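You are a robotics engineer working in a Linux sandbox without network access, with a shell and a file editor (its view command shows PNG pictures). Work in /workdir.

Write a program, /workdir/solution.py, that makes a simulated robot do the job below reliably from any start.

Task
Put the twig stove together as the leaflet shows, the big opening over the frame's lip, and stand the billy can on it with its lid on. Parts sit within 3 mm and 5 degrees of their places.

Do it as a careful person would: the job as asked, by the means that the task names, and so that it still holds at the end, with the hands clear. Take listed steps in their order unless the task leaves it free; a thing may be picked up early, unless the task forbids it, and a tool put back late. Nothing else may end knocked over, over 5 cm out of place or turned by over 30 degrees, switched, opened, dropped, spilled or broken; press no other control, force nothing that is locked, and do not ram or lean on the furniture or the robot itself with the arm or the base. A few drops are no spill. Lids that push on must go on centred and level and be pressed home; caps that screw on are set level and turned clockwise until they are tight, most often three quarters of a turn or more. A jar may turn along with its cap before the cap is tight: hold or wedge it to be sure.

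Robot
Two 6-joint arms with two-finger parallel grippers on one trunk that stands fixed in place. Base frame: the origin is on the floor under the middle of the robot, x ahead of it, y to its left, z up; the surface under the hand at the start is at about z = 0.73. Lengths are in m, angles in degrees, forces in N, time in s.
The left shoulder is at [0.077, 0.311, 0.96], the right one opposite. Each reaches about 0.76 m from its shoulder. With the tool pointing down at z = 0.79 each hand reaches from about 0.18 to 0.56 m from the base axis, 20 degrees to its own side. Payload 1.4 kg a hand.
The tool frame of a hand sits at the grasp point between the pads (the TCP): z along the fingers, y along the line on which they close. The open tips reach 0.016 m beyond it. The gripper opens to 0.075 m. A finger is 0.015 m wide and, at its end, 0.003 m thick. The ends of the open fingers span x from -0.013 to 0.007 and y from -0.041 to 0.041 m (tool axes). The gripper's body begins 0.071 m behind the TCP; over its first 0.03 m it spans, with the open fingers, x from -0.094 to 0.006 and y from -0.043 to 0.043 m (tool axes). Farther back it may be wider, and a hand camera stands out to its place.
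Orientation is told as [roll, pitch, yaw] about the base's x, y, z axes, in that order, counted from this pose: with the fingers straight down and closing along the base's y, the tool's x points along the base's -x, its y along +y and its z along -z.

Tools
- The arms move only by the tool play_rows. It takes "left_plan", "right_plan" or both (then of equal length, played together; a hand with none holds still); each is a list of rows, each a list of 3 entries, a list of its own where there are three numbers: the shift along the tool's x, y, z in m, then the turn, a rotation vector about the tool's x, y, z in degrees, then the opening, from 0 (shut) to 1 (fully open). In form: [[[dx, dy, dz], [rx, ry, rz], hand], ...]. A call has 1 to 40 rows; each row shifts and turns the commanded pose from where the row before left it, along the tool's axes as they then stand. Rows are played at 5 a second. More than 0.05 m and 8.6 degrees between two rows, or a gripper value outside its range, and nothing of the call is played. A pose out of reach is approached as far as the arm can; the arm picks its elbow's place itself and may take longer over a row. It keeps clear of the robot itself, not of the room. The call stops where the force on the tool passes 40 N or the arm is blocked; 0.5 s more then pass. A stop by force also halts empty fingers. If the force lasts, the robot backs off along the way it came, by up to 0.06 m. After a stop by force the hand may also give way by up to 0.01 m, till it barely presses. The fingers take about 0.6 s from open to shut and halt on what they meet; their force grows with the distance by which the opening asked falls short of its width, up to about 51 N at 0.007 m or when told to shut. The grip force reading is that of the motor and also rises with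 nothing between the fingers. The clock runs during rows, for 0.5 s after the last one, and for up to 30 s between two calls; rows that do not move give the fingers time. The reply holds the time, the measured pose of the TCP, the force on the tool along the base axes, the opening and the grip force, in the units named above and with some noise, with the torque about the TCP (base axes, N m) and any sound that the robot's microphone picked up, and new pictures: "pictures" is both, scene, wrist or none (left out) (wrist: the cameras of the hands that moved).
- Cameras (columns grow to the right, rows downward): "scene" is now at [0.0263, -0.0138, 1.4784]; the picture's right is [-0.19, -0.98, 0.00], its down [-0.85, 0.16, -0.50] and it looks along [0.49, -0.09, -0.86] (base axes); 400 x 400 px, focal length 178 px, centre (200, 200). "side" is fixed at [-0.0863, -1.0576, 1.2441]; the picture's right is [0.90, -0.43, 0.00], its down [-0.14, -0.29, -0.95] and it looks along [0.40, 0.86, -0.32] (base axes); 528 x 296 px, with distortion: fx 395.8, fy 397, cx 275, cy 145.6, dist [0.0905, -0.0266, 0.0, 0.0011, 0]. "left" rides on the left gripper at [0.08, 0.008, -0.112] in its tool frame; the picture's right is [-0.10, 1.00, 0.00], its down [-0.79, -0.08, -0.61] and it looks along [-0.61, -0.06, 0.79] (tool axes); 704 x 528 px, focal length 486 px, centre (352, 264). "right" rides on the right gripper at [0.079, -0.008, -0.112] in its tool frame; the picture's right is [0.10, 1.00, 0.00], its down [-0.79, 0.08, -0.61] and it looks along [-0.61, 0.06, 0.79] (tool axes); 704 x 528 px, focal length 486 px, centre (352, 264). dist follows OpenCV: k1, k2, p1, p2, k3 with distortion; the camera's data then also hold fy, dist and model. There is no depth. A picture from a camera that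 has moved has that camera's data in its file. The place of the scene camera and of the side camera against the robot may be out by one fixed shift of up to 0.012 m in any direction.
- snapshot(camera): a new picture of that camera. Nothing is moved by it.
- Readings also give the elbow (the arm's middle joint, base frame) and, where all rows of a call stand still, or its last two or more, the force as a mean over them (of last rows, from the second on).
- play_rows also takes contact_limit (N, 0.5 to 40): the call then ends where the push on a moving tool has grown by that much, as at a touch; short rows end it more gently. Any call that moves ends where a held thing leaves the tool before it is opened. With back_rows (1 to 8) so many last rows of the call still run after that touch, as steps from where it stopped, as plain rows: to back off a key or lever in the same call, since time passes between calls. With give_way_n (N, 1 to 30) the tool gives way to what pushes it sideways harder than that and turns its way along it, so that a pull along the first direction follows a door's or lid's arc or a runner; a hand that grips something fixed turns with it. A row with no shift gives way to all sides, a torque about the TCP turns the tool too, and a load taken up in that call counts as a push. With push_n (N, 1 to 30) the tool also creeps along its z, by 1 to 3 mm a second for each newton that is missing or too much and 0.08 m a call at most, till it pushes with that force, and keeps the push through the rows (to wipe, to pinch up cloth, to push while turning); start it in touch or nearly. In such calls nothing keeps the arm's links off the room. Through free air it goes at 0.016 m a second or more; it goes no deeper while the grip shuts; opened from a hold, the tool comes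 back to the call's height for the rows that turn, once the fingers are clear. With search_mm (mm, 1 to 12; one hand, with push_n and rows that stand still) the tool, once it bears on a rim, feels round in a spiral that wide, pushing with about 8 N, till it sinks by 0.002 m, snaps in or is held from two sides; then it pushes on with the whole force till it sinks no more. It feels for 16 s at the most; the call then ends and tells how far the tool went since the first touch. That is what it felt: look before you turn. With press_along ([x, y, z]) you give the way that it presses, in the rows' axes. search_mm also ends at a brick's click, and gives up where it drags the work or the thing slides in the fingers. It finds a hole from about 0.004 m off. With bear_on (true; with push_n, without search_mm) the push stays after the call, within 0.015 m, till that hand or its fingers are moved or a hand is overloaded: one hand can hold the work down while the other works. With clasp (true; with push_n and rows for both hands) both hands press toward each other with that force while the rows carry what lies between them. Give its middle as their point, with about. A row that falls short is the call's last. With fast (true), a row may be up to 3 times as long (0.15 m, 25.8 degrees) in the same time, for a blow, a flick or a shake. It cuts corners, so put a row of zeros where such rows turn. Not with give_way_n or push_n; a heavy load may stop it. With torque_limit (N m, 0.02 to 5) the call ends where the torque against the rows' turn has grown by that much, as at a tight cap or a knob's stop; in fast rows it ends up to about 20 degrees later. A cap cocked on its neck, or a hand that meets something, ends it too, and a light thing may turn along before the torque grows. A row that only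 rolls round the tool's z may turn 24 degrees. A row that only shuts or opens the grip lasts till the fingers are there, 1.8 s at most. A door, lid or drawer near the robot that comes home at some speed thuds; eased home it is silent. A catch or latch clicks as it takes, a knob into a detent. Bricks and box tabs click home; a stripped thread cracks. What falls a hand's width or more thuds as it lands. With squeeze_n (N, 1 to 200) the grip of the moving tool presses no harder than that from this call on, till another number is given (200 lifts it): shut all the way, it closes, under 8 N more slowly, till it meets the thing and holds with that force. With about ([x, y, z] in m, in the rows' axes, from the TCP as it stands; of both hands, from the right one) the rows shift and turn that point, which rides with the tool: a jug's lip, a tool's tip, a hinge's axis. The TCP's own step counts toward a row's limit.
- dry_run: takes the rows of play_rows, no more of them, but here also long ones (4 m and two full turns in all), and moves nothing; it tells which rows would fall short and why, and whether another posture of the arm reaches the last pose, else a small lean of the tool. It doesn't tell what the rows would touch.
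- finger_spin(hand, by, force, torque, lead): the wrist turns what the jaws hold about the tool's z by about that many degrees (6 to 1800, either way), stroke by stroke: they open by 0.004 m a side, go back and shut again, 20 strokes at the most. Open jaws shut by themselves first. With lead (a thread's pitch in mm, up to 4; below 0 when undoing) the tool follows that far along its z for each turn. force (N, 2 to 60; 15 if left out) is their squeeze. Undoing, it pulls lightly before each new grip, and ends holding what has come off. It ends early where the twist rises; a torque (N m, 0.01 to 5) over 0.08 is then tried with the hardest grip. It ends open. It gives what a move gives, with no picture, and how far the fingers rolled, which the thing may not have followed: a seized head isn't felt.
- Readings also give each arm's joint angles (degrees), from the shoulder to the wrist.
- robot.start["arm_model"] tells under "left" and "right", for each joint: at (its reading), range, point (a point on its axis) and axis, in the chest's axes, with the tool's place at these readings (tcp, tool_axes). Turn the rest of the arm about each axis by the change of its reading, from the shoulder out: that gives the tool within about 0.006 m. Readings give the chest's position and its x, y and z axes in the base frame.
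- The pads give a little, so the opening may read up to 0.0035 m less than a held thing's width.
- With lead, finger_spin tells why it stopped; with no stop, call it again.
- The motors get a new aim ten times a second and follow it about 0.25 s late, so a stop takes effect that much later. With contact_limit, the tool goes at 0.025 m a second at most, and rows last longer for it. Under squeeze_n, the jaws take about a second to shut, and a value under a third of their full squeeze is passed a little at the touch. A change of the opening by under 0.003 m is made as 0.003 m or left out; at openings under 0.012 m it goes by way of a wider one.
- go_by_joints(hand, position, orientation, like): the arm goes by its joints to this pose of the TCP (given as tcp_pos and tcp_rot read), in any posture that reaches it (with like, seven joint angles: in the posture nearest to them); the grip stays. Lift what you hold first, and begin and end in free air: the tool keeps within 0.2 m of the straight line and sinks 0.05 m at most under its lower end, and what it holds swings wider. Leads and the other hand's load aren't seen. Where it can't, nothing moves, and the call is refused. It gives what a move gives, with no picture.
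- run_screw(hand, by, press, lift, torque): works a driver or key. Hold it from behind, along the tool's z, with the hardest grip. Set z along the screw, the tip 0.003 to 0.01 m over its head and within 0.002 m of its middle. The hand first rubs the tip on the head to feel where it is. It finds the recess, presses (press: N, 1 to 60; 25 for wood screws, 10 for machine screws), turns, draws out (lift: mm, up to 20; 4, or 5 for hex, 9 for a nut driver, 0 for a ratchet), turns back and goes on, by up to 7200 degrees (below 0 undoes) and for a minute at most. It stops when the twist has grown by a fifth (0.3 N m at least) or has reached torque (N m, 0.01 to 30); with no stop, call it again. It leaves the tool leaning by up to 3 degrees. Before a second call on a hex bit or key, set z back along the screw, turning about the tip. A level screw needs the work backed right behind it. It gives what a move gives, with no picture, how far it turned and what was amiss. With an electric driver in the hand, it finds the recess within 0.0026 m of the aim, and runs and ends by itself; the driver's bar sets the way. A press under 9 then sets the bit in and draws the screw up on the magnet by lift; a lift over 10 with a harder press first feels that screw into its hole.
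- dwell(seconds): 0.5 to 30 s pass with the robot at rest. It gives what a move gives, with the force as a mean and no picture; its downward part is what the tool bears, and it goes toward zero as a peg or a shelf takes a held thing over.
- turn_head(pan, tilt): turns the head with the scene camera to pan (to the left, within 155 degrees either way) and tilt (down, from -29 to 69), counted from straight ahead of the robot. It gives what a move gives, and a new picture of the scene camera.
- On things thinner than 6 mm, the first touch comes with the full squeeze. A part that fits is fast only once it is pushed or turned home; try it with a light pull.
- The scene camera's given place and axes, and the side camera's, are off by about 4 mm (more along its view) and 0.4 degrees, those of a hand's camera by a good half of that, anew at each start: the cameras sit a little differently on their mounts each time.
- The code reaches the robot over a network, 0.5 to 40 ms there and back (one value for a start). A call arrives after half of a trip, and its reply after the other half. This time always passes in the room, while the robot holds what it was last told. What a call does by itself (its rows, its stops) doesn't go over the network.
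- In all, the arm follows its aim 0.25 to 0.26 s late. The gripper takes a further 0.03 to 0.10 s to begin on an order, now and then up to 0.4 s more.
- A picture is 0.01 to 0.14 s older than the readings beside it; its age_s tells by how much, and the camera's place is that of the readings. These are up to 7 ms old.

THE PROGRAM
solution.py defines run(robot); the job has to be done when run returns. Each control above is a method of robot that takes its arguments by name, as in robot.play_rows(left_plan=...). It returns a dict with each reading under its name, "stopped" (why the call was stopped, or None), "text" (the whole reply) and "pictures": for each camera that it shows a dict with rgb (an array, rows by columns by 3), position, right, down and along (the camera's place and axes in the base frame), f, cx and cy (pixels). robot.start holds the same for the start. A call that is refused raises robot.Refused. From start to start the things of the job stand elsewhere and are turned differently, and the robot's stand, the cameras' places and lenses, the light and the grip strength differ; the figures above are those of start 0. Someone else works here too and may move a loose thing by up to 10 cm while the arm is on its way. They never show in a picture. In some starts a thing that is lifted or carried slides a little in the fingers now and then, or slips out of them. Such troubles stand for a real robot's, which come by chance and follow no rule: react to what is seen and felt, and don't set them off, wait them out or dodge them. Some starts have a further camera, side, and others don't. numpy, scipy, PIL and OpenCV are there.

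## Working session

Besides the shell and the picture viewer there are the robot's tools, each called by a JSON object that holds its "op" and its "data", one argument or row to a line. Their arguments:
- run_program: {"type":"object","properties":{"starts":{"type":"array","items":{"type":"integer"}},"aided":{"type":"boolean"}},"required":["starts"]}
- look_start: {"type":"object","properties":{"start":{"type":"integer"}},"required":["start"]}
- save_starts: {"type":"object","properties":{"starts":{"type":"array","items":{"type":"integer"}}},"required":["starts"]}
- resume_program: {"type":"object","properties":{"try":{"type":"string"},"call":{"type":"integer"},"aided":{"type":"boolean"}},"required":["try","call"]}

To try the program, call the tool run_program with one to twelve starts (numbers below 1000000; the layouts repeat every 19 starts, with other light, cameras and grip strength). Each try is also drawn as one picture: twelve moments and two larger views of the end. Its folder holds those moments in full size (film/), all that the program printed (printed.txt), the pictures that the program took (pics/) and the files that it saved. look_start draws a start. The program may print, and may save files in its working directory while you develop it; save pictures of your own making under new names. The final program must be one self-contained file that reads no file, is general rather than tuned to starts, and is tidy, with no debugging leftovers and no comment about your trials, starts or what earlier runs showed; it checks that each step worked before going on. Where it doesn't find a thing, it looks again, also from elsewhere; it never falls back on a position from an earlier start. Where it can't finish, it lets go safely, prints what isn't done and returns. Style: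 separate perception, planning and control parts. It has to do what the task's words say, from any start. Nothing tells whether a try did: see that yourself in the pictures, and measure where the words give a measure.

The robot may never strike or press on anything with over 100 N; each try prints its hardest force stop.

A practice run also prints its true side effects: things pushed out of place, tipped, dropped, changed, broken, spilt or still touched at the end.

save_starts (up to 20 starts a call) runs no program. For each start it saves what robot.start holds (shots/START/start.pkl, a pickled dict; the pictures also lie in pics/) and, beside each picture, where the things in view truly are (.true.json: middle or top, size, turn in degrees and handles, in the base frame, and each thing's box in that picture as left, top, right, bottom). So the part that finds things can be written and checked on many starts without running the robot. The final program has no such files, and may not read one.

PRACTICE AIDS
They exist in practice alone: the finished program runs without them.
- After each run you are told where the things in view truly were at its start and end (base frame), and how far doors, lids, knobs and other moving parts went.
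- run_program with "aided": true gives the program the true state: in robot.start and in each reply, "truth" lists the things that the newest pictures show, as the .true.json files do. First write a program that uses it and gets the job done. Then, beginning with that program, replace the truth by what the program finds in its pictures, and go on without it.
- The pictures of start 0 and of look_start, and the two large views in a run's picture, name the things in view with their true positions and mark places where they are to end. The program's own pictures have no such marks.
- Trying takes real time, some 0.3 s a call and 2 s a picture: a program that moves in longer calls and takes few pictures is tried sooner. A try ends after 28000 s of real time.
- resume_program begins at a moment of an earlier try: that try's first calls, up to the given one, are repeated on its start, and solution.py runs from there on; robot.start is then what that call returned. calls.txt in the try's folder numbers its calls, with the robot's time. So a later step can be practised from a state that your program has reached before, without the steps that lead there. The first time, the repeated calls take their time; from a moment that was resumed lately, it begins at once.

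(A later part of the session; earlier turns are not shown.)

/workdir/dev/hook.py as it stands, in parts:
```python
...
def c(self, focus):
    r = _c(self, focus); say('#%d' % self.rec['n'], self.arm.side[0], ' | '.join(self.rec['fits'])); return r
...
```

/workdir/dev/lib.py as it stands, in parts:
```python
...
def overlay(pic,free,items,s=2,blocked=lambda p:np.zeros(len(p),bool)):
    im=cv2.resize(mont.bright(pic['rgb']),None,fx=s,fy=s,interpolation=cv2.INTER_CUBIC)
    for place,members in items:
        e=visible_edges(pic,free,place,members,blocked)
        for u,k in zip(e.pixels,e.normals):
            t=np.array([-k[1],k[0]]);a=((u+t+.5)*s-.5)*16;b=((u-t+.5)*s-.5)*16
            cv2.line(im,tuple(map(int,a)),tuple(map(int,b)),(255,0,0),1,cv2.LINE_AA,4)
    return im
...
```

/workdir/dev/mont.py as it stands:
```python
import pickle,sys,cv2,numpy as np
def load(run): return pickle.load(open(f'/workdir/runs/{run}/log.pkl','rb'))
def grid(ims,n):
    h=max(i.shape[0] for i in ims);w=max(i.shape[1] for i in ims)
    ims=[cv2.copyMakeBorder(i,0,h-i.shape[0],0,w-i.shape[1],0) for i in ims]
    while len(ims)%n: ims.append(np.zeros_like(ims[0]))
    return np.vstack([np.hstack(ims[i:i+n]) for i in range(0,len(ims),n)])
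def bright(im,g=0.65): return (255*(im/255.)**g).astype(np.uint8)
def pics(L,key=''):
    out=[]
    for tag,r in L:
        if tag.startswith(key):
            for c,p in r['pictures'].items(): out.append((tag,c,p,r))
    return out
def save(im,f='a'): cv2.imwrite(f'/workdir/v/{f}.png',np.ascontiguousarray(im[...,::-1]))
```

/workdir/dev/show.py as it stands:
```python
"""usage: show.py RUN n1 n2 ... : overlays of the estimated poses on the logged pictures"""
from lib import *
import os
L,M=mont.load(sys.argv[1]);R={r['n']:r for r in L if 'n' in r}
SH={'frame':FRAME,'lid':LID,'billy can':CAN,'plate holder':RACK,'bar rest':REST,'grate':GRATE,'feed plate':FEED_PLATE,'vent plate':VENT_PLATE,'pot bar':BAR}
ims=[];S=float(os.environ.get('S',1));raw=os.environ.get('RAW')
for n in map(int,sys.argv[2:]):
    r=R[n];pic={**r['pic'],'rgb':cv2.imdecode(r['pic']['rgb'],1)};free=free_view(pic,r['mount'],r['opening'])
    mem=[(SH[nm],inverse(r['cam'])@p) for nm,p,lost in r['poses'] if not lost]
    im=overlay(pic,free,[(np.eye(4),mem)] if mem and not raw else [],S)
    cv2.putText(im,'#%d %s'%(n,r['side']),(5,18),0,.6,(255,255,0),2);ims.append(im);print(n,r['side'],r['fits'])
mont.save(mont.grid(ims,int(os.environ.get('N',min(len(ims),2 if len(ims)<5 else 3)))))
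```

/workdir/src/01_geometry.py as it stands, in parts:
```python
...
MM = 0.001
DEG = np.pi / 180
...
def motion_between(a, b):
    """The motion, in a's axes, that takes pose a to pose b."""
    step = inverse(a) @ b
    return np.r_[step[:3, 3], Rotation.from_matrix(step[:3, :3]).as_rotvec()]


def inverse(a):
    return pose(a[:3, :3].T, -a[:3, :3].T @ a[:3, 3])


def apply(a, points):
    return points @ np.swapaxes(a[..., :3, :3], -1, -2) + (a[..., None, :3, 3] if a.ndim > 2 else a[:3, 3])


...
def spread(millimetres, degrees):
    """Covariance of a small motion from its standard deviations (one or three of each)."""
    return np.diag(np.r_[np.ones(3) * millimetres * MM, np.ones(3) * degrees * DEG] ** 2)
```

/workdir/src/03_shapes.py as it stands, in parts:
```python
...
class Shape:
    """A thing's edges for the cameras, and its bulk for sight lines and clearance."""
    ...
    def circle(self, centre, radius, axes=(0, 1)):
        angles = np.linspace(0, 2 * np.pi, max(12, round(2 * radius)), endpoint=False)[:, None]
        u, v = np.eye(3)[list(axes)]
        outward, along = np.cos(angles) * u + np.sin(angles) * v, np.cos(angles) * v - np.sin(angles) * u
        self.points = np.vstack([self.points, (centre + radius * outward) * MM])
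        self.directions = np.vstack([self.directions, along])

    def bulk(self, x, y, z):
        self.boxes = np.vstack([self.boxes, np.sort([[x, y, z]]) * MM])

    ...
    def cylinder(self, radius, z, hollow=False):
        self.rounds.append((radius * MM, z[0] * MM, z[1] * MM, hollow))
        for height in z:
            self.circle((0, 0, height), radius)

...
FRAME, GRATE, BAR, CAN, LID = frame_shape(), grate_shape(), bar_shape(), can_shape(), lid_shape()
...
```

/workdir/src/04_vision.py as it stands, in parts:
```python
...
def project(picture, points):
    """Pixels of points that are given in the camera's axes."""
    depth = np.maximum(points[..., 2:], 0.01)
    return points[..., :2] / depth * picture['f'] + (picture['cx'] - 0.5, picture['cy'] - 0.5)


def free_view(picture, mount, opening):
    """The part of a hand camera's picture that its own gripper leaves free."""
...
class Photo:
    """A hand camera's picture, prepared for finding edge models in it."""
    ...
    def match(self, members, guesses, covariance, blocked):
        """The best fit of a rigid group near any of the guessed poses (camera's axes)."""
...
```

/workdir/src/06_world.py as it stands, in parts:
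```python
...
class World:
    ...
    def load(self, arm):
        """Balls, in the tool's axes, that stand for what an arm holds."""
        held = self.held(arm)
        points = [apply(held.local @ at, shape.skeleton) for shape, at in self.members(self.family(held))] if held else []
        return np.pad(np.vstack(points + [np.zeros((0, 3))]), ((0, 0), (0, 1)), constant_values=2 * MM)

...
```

```bash
cd /workdir; grep -v '#[0-9]' runs/015_start8/printed.txt | grep -v 'hover\|grasp \|find' | cut -c1-200 | sed -n '1,190p'
```

```text
  58  pick left grate tilt10
  67    settle 1 moves -> 1.2
  70    settle 3 moves -> 0.9
  76  place left grate  at[ 0.  0. 12.]
 114   align left grate frame at[ 0.  0. 12.] 88.0
 128    settle 2 moves -> 1.4
 131    descend to 96: 0.2,1.1/2 -0.4,-0.4/-2 -0.9,-1.1/-2
 137    settle 1 moves -> 0.7
 140    descend to 96: 0.2,0.2/3 0.5,0.0/1 0.1,-0.4/0
 148    descend to 90: 0.0,-1.0/-1 0.6,-0.2/1 0.3,-0.5/-2
 148    = err [ 0.3 -0.5 88.2] [-0.1  0.1 -0.1] TRUE [ 0.6 -0.  88.2] yaw 0 tilt 0
 148   lower left grate frame at[ 0.  0. 12.] 66.0 4.0
 152    descend to 66: 0.6,-0.1/-1 -0.1,-0.0/-1 -0.4,-1.1/-3 0.1,-0.8/-4 -0.2,-0.0/-3
 156    = err [ 0.5  0.  65.2] [ 0.1 -0.  -0.2] TRUE [ 0.6 -0.  65.2] yaw 0 tilt 0
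 156   lower left grate frame at[ 0.  0. 12.] -1.0 12.0 18.0
 167    descend to -1: 0.9,0.9/1 0.7,0.7/2 0.3,0.5/3 -0.0,0.2/3 -1.0,-1.6/0 -0.0,1.7/4 0.4,1.7/7 0.7,1.4/9
 171    = err [-0.1  2.1  0.8] [0.2 0.  0. ] TRUE [-0.3  2.   0.2] yaw 0 tilt 0
 179   = err [-0.3  2.1  0.3] [0.1 0.1 0.1] TRUE [-0.3  2.   0.2] yaw 0 tilt 0
 180  pick left vent plate tilt50
 187    settle 2 moves -> 1.1
 189    settle 1 moves -> 0.5
 190    settle 1 moves -> 1.1
 198  place left vent plate  at[ 0. 52. 12.]
 230   align left vent plate frame at[ 0. 52. 12.] 88.0
 233    settle 1 moves -> 1.9
 238    descend to 96: 1.0,1.6/-3 -0.4,0.4/-1 -0.6,-1.4/2 -0.1,4.4/-10
 244    settle 2 moves -> 3.3
 248    descend to 96: -1.2,-1.5/10 -0.2,-1.6/5 0.2,2.4/-6
 249    descend to 90:
 249    = err [-0.3  1.9 90. ] [ 0.4 -0.   0. ] TRUE [-0.4  1.  90. ] yaw 0 tilt 1
 249   lower left vent plate frame at[ 0. 52. 12.] 66.0 4.0
 257    descend to 66: -0.7,0.0/2 0.0,-0.5/4 0.3,0.4/-2 0.6,0.5/-2 0.3,0.5/-3
 262    = err [ 0.3  0.8 66.9] [ 0.3 -0.2 -0.2] TRUE [ 0.6 -0.1 66. ] yaw 0 tilt 0
 262   lower left vent plate frame at[ 0. 52. 12.] -1.0 12.0 18.0
 275    descend to -1: 1.4,0.7/-5 0.5,0.9/-3 -0.0,-0.1/2 0.7,0.1/6 0.0,0.3/9 -0.2,-0.1/19
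 280    = err [-0.7  0.  15.6] [0.1 0.  0.2] TRUE [-0.4 -0.  15. ] yaw 0 tilt 0
 280   lower left vent plate frame at[ 0. 52. 12.] -1.0 12.0 18.0
 286    descend to -1: -0.2,0.2/12 -2.3,0.1/23
 292    = err [-1.5  0.2 15.7] [ 0.1  0.4 -0.1] TRUE [-0.4 -0.  15. ] yaw 0 tilt 0
 292   lower left vent plate frame at[ 0. 52. 12.] -1.0 12.0 27.0
 302    descend to -1: -0.8,0.4/12 -1.0,0.5/23 -4.7,0.3/35
 307    = err [-0.8  0.4 15.6] [ 0.3  0.  -0.1] TRUE [-0.4 -0.  15. ] yaw 0 tilt 0
Trying again: the vent plate does not go down.
 308  place left vent plate  at[ 0. 52. 12.]
 352   align left vent plate frame at[ 0. 52. 12.] 88.0
 357    settle 2 moves -> 2.1
 358    descend to 96: 0.0,0.5/-2
 374    descend to 90: -0.5,2.7/-2 -0.6,-1.2/-1 -0.3,1.3/3 -1.0,-1.0/1 -0.8,0.9/2 -0.5,0.2/2 -0.3,-0.9/2 0.5,0.0/4 0.5,0.8/-1
 374    = err [ 0.5  0.8 89.1] [ 0.1 -0.2 -0.1] TRUE [ 0.6 -0.1 89. ] yaw 0 tilt 1
 374   lower left vent plate frame at[ 0. 52. 12.] 66.0 4.0
 380    descend to 66: 0.1,1.2/-6 -0.0,0.5/-4 -0.2,0.5/-4 0.2,1.1/-10
 385    = err [-0.   0.8 62.8] [ 0.4 -0.1  0.1] TRUE [ 0.6  0.9 62. ] yaw 0 tilt 0
 385   lower left vent plate frame at[ 0. 52. 12.] -1.0 12.0 18.0
 399    descend to -1: 0.4,0.9/-8 -0.3,1.0/-6 1.0,0.2/3 -0.0,0.1/1 0.2,0.2/4 -0.8,0.2/6
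 404    = err [-1.2 -0.3  0.3] [-0.2  0.2 -0.1] TRUE [-0.4 -0.   0. ] yaw 0 tilt 0
 415   = err [-1.   1.4  0.3] [ 0.8  0.1 -0.1] TRUE [-0.4 -0.   0. ] yaw 0 tilt 0
 415  pick left vent plate tilt10
 425    settle 2 moves -> 1.2
 429    settle 2 moves -> 1.1
 437  place left vent plate  at[-52.   0.  12.]
 466   align left vent plate frame at[-52.   0.  12.] 88.0
 470    settle 1 moves -> 1.4
 475    descend to 96: 1.0,-0.9/-0 -1.3,0.2/-2 2.4,-0.8/-5
 486    descend to 90: 0.4,0.0/-2 1.8,-0.4/-2 0.7,-0.0/-2
 486    = err [ 0.7 -0.  90.6] [ 0.  -0.1 -0. ] TRUE [ 0.2 -0.4 90. ] yaw 0 tilt 0
 486   lower left vent plate frame at[-52.   0.  12.] 66.0 4.0
 495    descend to 66: 0.9,0.4/-0 0.7,0.0/1 0.4,-0.1/1 0.3,0.6/2 0.3,0.3/1 1.0,0.5/-0
 500    = err [ 0.1  0.5 66.5] [0.  0.2 0.4] TRUE [ 0.2 -0.4 66. ] yaw 1 tilt 0
 500   lower left vent plate frame at[-52.   0.  12.] -1.0 12.0 18.0
 521    descend to -1: 0.6,0.2/3 0.4,0.4/5 0.9,0.4/10 0.5,-0.2/12 0.7,0.5/13 1.0,-0.1/12 0.8,-0.1/15 0.6,-0.3/18
 527    = err [0.3 0.6 1.1] [-0.  -0.3 -0.2] TRUE [0.2 0.6 0. ] yaw 0 tilt 0
 537   = err [ 0.9 -0.8  1.3] [-1.1 -0.2 -0. ] TRUE [0.2 0.6 0. ] yaw 0 tilt 0
 537  pick left vent plate tilt20
 544    settle 3 moves -> 1.1
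 548    settle 2 moves -> 1.2
 555  place left vent plate  at[52. -0. 12.]
 597   align left vent plate frame at[52. -0. 12.] 88.0
 603    settle 2 moves -> 1.7
 604    descend to 96: 2.5,-0.7/-5
 612    descend to 90: 0.7,0.4/-6
 612    = err [ 0.7  0.4 86.4] [-0.2 -0.3 -0.2] TRUE [-0.2 -0.3 86. ] yaw 0 tilt 0
 612   lower left vent plate frame at[52. -0. 12.] 66.0 4.0
 621    descend to 66: 1.3,0.6/0 1.2,0.2/0 1.2,0.3/2 0.7,0.0/-1 0.7,0.2/-0
 626    = err [ 0.5  0.6 66. ] [0.1 0.  0. ] TRUE [-0.2 -0.3 66. ] yaw 0 tilt 0
 626   lower left vent plate frame at[52. -0. 12.] -1.0 12.0 18.0
 648    descend to -1: 0.4,0.1/-1 0.8,0.5/1 1.0,0.8/6 1.0,0.7/13 1.1,0.6/11 1.0,0.2/12 1.2,0.7/15
 653    = err [0.5 0.5 0.6] [-0.1 -0.2 -0.2] TRUE [-0.2 -0.3  0. ] yaw 0 tilt 0
 664   = err [-0.2  1.6  2.4] [ 1.   0.3 -0.5] TRUE [-0.2 -0.3  0. ] yaw 0 tilt 0
Trying again: the vent plate is not seated.
 664  pick left vent plate tilt20
 673    settle 2 moves -> 0.9
 677    settle 1 moves -> 1.3
 690  place left vent plate  at[52. -0. 12.]
 711   align left vent plate frame at[52. -0. 12.] 88.0
 715    settle 2 moves -> 3.4
 715    descend to 96:
 722    settle 1 moves -> 0.4
 725    descend to 96: -0.1,0.8/3 1.3,-0.1/-0
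 738    descend to 90: 0.6,-1.4/1 -0.7,0.1/2 0.0,-0.1/1 0.2,-0.2/1 1.0,-0.7/-1
 738    = err [ 1.  -0.7 89. ] [-0.1 -0.1  0.1] TRUE [-0.3 -2.3 89. ] yaw 0 tilt 0
 738   lower left vent plate frame at[52. -0. 12.] 66.0 4.0
 746    descend to 66: -1.0,0.5/0 0.8,0.7/-0 0.7,0.5/-2 1.0,0.6/-1 1.2,0.4/-2
 751    = err [ 0.4  0.9 67.3] [ 0.2 -0.2  0. ] TRUE [-0.2 -0.3 67. ] yaw 0 tilt 0
 751   lower left vent plate frame at[52. -0. 12.] -1.0 12.0 18.0
 775    descend to -1: 1.1,1.2/-1 1.1,1.1/2 1.2,1.2/2 1.5,1.5/9 1.3,1.4/11 1.5,1.2/9 1.4,1.3/12 1.4,1.3/15
 781    = err [0.4 1.  1.1] [ 0.2 -0.3 -0.1] TRUE [-0.2 -0.3  0. ] yaw 0 tilt 0
 794   = err [0.2 1.7 2.6] [ 1.   0.3 -0.4] TRUE [-0.2 -0.3  0. ] yaw 0 tilt 0
Trying again: the vent plate is not seated.
 794  pick left vent plate tilt20
 804    settle 5 moves -> 1.2
 810    settle 4 moves -> 2.0
 825  place left vent plate  at[52. -0. 12.]
 851   align left vent plate frame at[52. -0. 12.] 88.0
 854    settle 1 moves -> 1.9
 857    descend to 96: -0.2,0.6/2 2.0,-0.9/-2
 867    descend to 90: 0.9,-1.2/-5
 867    = err [ 0.9 -1.2 90.4] [-0.4 -0.2 -0.1] TRUE [-0.2 -1.3 90. ] yaw 0 tilt 1
 867   lower left vent plate frame at[52. -0. 12.] 66.0 4.0
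 876    descend to 66: -0.0,0.5/-2 0.9,0.0/-2 1.6,-0.2/-3 1.3,-0.4/-3 1.4,-0.5/-4
 881    = err [ 1.2  0.3 66.4] [ 0.  0. -0.] TRUE [ 0.8 -0.4 66. ] yaw 0 tilt 0
 881   lower left vent plate frame at[52. -0. 12.] -1.0 12.0 18.0
 901    descend to -1: 1.1,1.1/-1 0.9,0.2/3 1.0,0.4/8 1.7,0.3/8 1.3,-0.3/9 1.5,0.0/7 1.3,-0.1/10 0.8,0.2/12
 907    = err [0.6 0.9 0.5] [ 0.2  0.2 -0.4] TRUE [-0.2  0.7  0. ] yaw -1 tilt 0
 919   = err [0.5 1.  0.8] [ 0.2 -0.  -0.1] TRUE [-0.2  0.7  0. ] yaw -1 tilt 0
 919  pick left feed plate tilt10
 925    settle 2 moves -> 1.1
 928    settle 1 moves -> 0.2
 931    settle 3 moves -> 0.5
 937  place left feed plate  at[  0. -52.  12.]
 974   align left feed plate frame at[  0. -52.  12.] 88.0
 978    settle 1 moves -> 1.0
 981    descend to 96: -0.8,0.1/2 -0.6,0.8/-1 -0.9,0.4/1
 990    descend to 90: -0.8,0.3/0 1.3,2.2/-1 0.3,-0.3/-1
 990    = err [ 0.3 -0.3 90.9] [ 0.2 -0.1  0.1] TRUE [ 0.2  0.  90. ] yaw 0 tilt 0
 990   lower left feed plate frame at[  0. -52.  12.] 66.0 4.0
 997    descend to 66: 0.4,0.6/-2 0.3,1.0/-8 0.2,1.1/-5 0.5,0.9/-5 0.1,0.4/-7
1002    = err [-1.3  1.1 63.8] [-0.   0.1  0.1] TRUE [-0.8  0.  64. ] yaw 0 tilt 0
1002   lower left feed plate frame at[  0. -52.  12.] -1.0 12.0 18.0
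1017    descend to -1: -0.5,0.5/-4 0.2,0.6/-1 -0.2,0.7/3 -0.3,1.1/0 -1.0,0.8/2 -0.7,0.4/5
1022    = err [-1.2  0.7  0.3] [0.5 0.4 0.1] TRUE [-0.8  0.   0. ] yaw 0 tilt 0
1033   = err [-1.5  0.8  0.7] [ 0.1  0.  -0.1] TRUE [-0.8  0.   0. ] yaw 0 tilt 0
1033  pick left pot bar tilt28
1044    settle 2 moves -> 1.1
1047    settle 2 moves -> 1.2
1051    settle 4 moves -> 1.3
1055   TRUE move of bar rest [-3.  1.  0.] -108.0
1057  place left pot bar  at[  0.  24. 104.]
1081   align left pot bar frame at[  0.  24. 104.] 14.0
1085    settle 2 moves -> 4.0
1085    descend to 22:
1093    settle 2 moves -> 1.8
1098    descend to 22: -0.0,0.5/3 -0.4,-1.1/9 -1.0,-0.9/4 -0.3,0.1/1
1107    descend to 16: 0.0,0.6/0 0.8,0.1/-4
1107    = err [ 0.8  0.1 14.4] [ 0.4 -0.2 -0.1] TRUE [ 0.6  1.  14. ] yaw 0 tilt 1
1107   lower left pot bar frame at[  0.  24. 104.] -1.0 4.0
1114    descend to -1: 0.2,-0.1/1 1.0,0.3/-4 -0.6,-0.2/-2 -0.5,-0.5/1 -0.5,-0.5/4
1120    = err [-0.2 -0.4  0.1] [-0.2  0.1  0.2] TRUE [-0.5 -0.   0. ] yaw 0 tilt 0
1129   = err [-0.1 -0.1  0.4] [0.8 0.2 0.1] TRUE [ 0.5 -0.   0. ] yaw 0 tilt 0
1129  pick left pot bar tilt10
1143    settle 3 moves -> 0.6
1147    settle 2 moves -> 1.2
1151   TRUE move of bar rest [-7.  3.  0.] -108.0
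1153  place left pot bar  at[  0. -24. 104.]
1178   align left pot bar frame at[  0. -24. 104.] 14.0
1181    settle 1 moves -> 1.5
1186    descend to 22: 0.5,-0.6/1 0.3,-0.9/0 0.6,-0.8/1 0.1,-0.6/1
1197    descend to 16: 0.6,-0.3/1 0.6,-1.2/-2 -0.8,-1.1/-1 -0.5,-0.6/-0 -0.2,-0.2/1
1197    = err [-0.2 -0.2 17.1] [-0.2  0.1  0.1] TRUE [ 0.8 -1.  17. ] yaw 0 tilt 0
1197   lower left pot bar frame at[  0. -24. 104.] -1.0 4.0
1205    descend to -1: 1.1,1.1/1 0.7,-0.1/0 -0.1,-0.1/-1 -0.4,-0.4/0 -0.9,0.1/3 -0.8,0.0/6
1210    = err [ 0.3 -0.6  0.1] [ 0.1 -0.  -0.3] TRUE [-0.2  0.   0. ] yaw -1 tilt 0
1220   = err [ 0.7 -0.6 -0.2] [-0.2  0.2 -0.3] TRUE [ 0.8 -0.   0. ] yaw -1 tilt 0
1221  shift_thing billy can by right/billy can m16 d[0. 0.] r30 lift 0.0
1228    settle 2 moves -> 0.9
1230    settle 1 moves -> 1.2
1238   settle 3 moves -> 3.8
1249  pick right billy can tilt43
1257    settle 1 moves -> 0.5
1262    settle 4 moves -> 2.6
1267  place right billy can  at[  0.   0. 128.]
1290   align right billy can frame at[  0.   0. 128.] 0.0
1293    settle 2 moves -> 2.6
1297    descend to 8: 1.7,-1.6/-4 0.7,0.4/-3 0.2,0.4/-2 0.3,0.7/-6
1301    descend to 2:
1301    = err [ 1.  -0.3 -0.5] [-0.7 -0.7  0.1] TRUE [4.2 1.2 0. ] yaw 0 tilt 0
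1301   lower right billy can frame at[  0.   0. 128.] -1.0 4.0
1301    descend to -1:
1306    = err [ 0.7 -0.7  1.1] [-0.4 -0.1  0.1] TRUE [4.2 1.2 0. ] yaw 0 tilt 0
Trying again: the right arm does not reach that far.
1314  end
```

```bash
cd /workdir/dev; grep '#13[7-9]\|#14' ../runs/015_start8/printed.txt | cut -c1-160; OMP_NUM_THREADS=1 python3 show.py 015_start8 137 140 142 143 147 148 >/dev/null
```

```text
 133    #14 l frame:0.86n138 d4.2,0.5 | grate:0.94n690 d0.1,0.1 | holder*:0.96n83 d0.2,0.0
1226    #137 r can:0.94n258 d1.4,0.3 | frame*:0.92n103 d0.2,0.0
1229    #138 r can:0.96n266 d0.4,0.1 | frame*:0.90n64 d0.1,0.0 | lid:1.00n39 d1.0,0.1
1248   #139 r can:0.89n365 d7.8,8.0 | lid:0.81n76 d2.5,0.4
1256    #140 r can:0.85n133 d2.3,0.4
1258    #141 r can:0.71n200 d0.7,0.3
1267   #142 r can:0.57/0.68n195 d4.9,5.4
1288   #143 l frame*:0.83n801 d5.0,0.6 | frame:0.93n317 d1.0,0.2 | can:0.69n115 d9.1,0.9 | lid:0.81n160 d4.6,0.1
1290   #144 r can:0.68n208 d4.2,1.1 | holder:0.85n121 d10.7,0.9
1299    #145 l frame*:0.83n670 d0.1,0.0 | frame:0.91n314 d0.3,0.1 | can:0.85n172 d2.4,0.3 | lid:0.82n156 d0.9,0.1
1301    #146 r frame*:0.72n60 d0.1,0.0 | can:0.71n208 d0.9,0.9 | holder:0.95n122 d1.1,0.1
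1304    #147 l frame*:0.84n648 d0.0,0.0 | frame:0.92n307 d0.1,0.0 | can:0.83n173 d2.0,1.1 | lid:0.83n157 d0.7,0.0
1306    #148 r frame*:0.69n59 d0.1,0.0 | can:0.67n207 d1.0,0.5 | holder:0.95n123 d0.1,0.1
```

View /workdir/v/a.png

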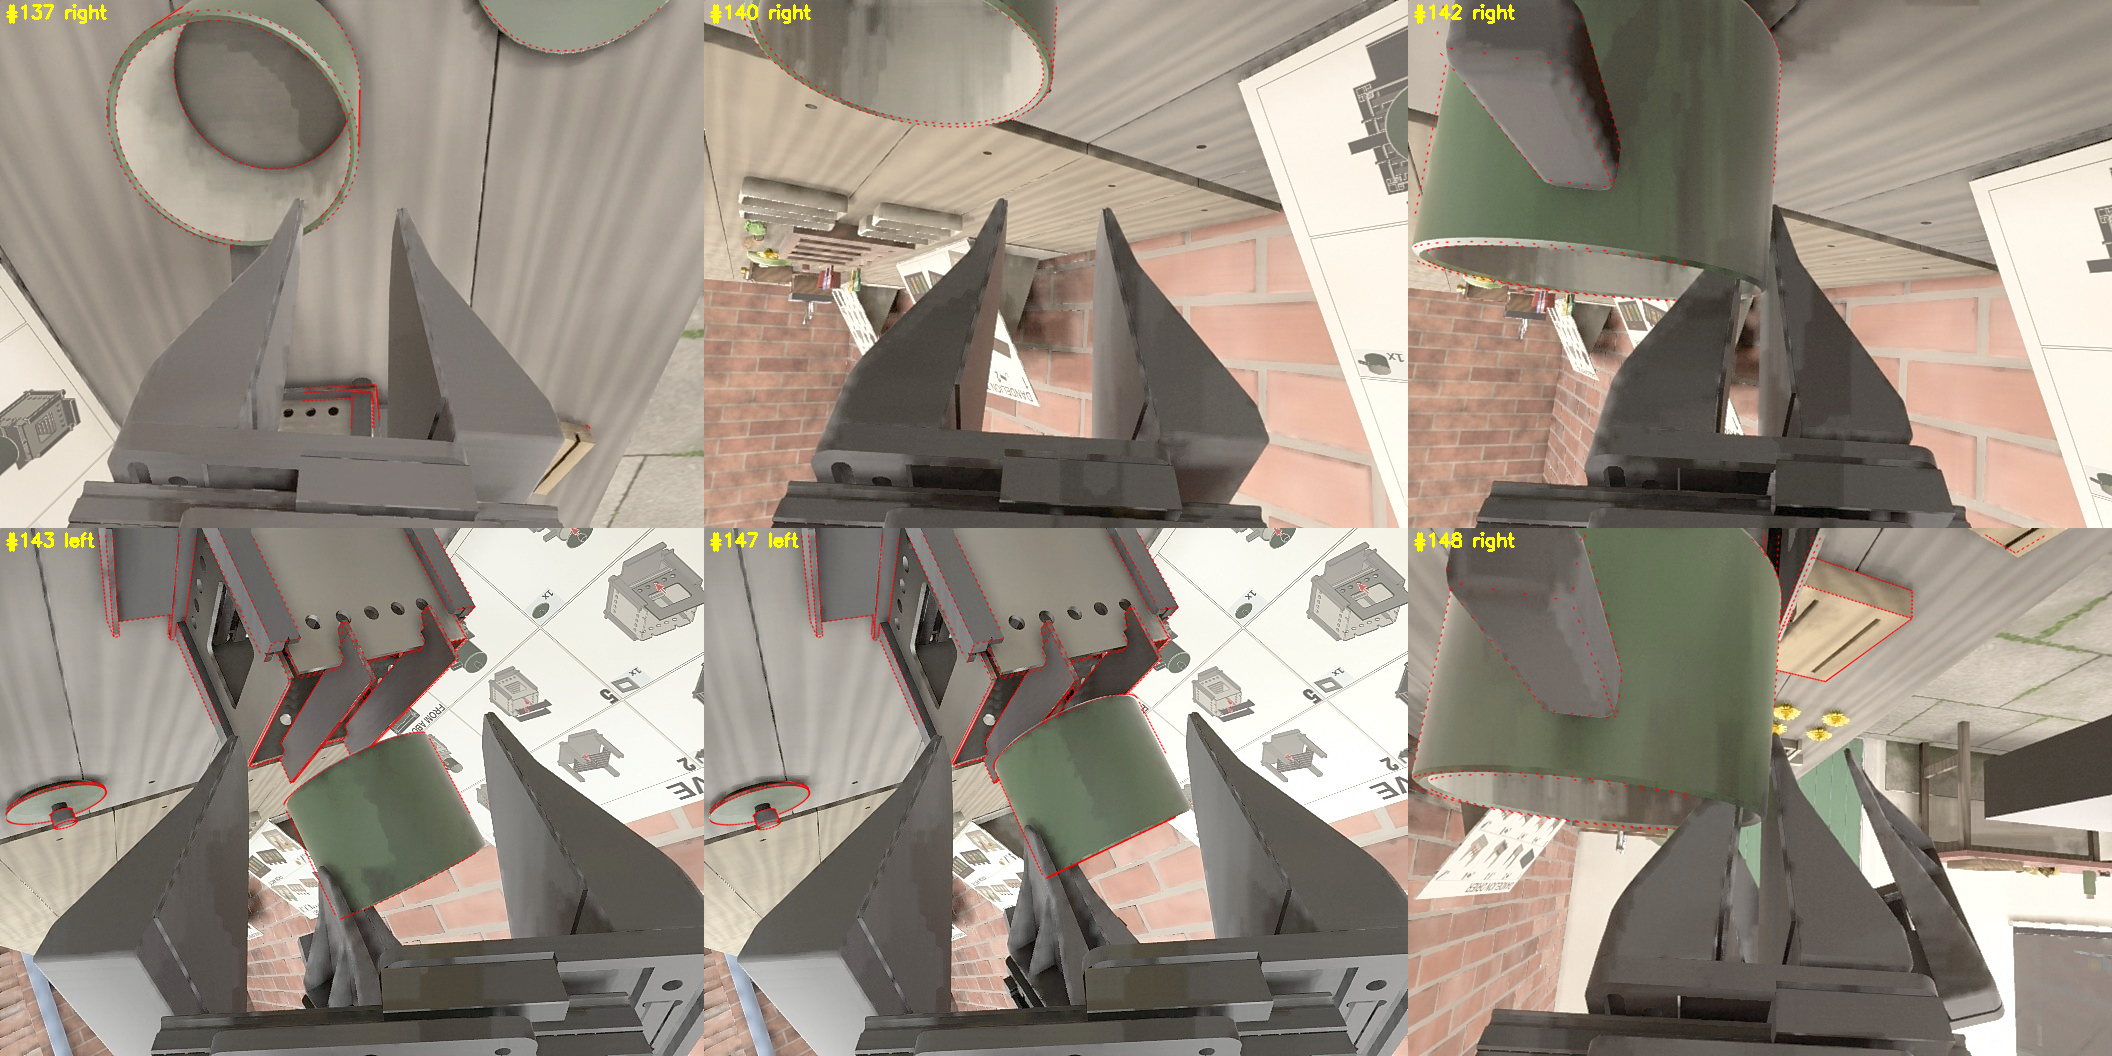

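```bash
cd /workdir/dev; cat > c1.py <<'E'
from lib import *
L,M=mont.load('015_start8');R={r['n']:r for r in L if 'n' in r}
def can(r0=44,r1=44,z0=2,z1=68,ri=41.1,handle=False):
    s=Shape();s.cylinder((r0+r1)/2,(z0,z1),hollow=True);s.points=s.points[:0];s.directions=s.directions[:0]
    s.circle((0,0,z0),r0);s.circle((0,0,z1),r1);s.circle((0,0,z1),ri);s.circle((0,0,3),ri)
    s.bulk((44,85),(-8,8),(45,57))
    return s
ims=[]
for n in (137,139,142,148,147,145):
    r=R[n];pic={**r['pic'],'rgb':cv2.imdecode(r['pic']['rgb'],1)};free=free_view(pic,r['mount'],r['opening']);ph=Photo(pic,free)
    P=inverse(r['cam'])@[p for nm,p,_ in r['poses'] if nm=='billy can'][0]
    f=ph.match([(can(),np.eye(4))],[P],spread(3,(3,3,.1)),lambda p:np.zeros(len(p),bool))
    m=motion_between(P,f.pose);print(n,f.share,f.count,m[:3]/MM,m[3:]/DEG)
    im=overlay(pic,free,[(f.pose,[(CAN,np.eye(4))])],2);c=(project(pic,apply(f.pose,np.array([0,0,.034])))*2).astype(int)
    im=cv2.copyMakeBorder(im,400,400,400,400,0);ims.append(im[c[1]+400-300:c[1]+400+300,c[0]+400-390:c[0]+400+390])
mont.save(mont.grid(ims,3))
E
OMP_NUM_THREADS=1 python3 c1.py
```

```text
137 0.9380841 257 [ 0.233  0.037 -0.11 ] [ 0.055 -0.383 -0.   ]
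139 0.9144949 303 [0.079 0.406 0.138] [ 0.132 -0.092  0.   ]
142 0.7341621 150 [-1.426 -0.28  -0.528] [-0.064  0.572  0.   ]
148 0.8117855 147 [ 0.202  0.118 -0.988] [-0.193 -0.588  0.   ]
147 0.8162753 208 [ 3.082  1.432 -0.192] [0.47  0.092 0.   ]
145 0.7703878 206 [ 3.426  1.13  -0.063] [0.18  0.216 0.   ]
```

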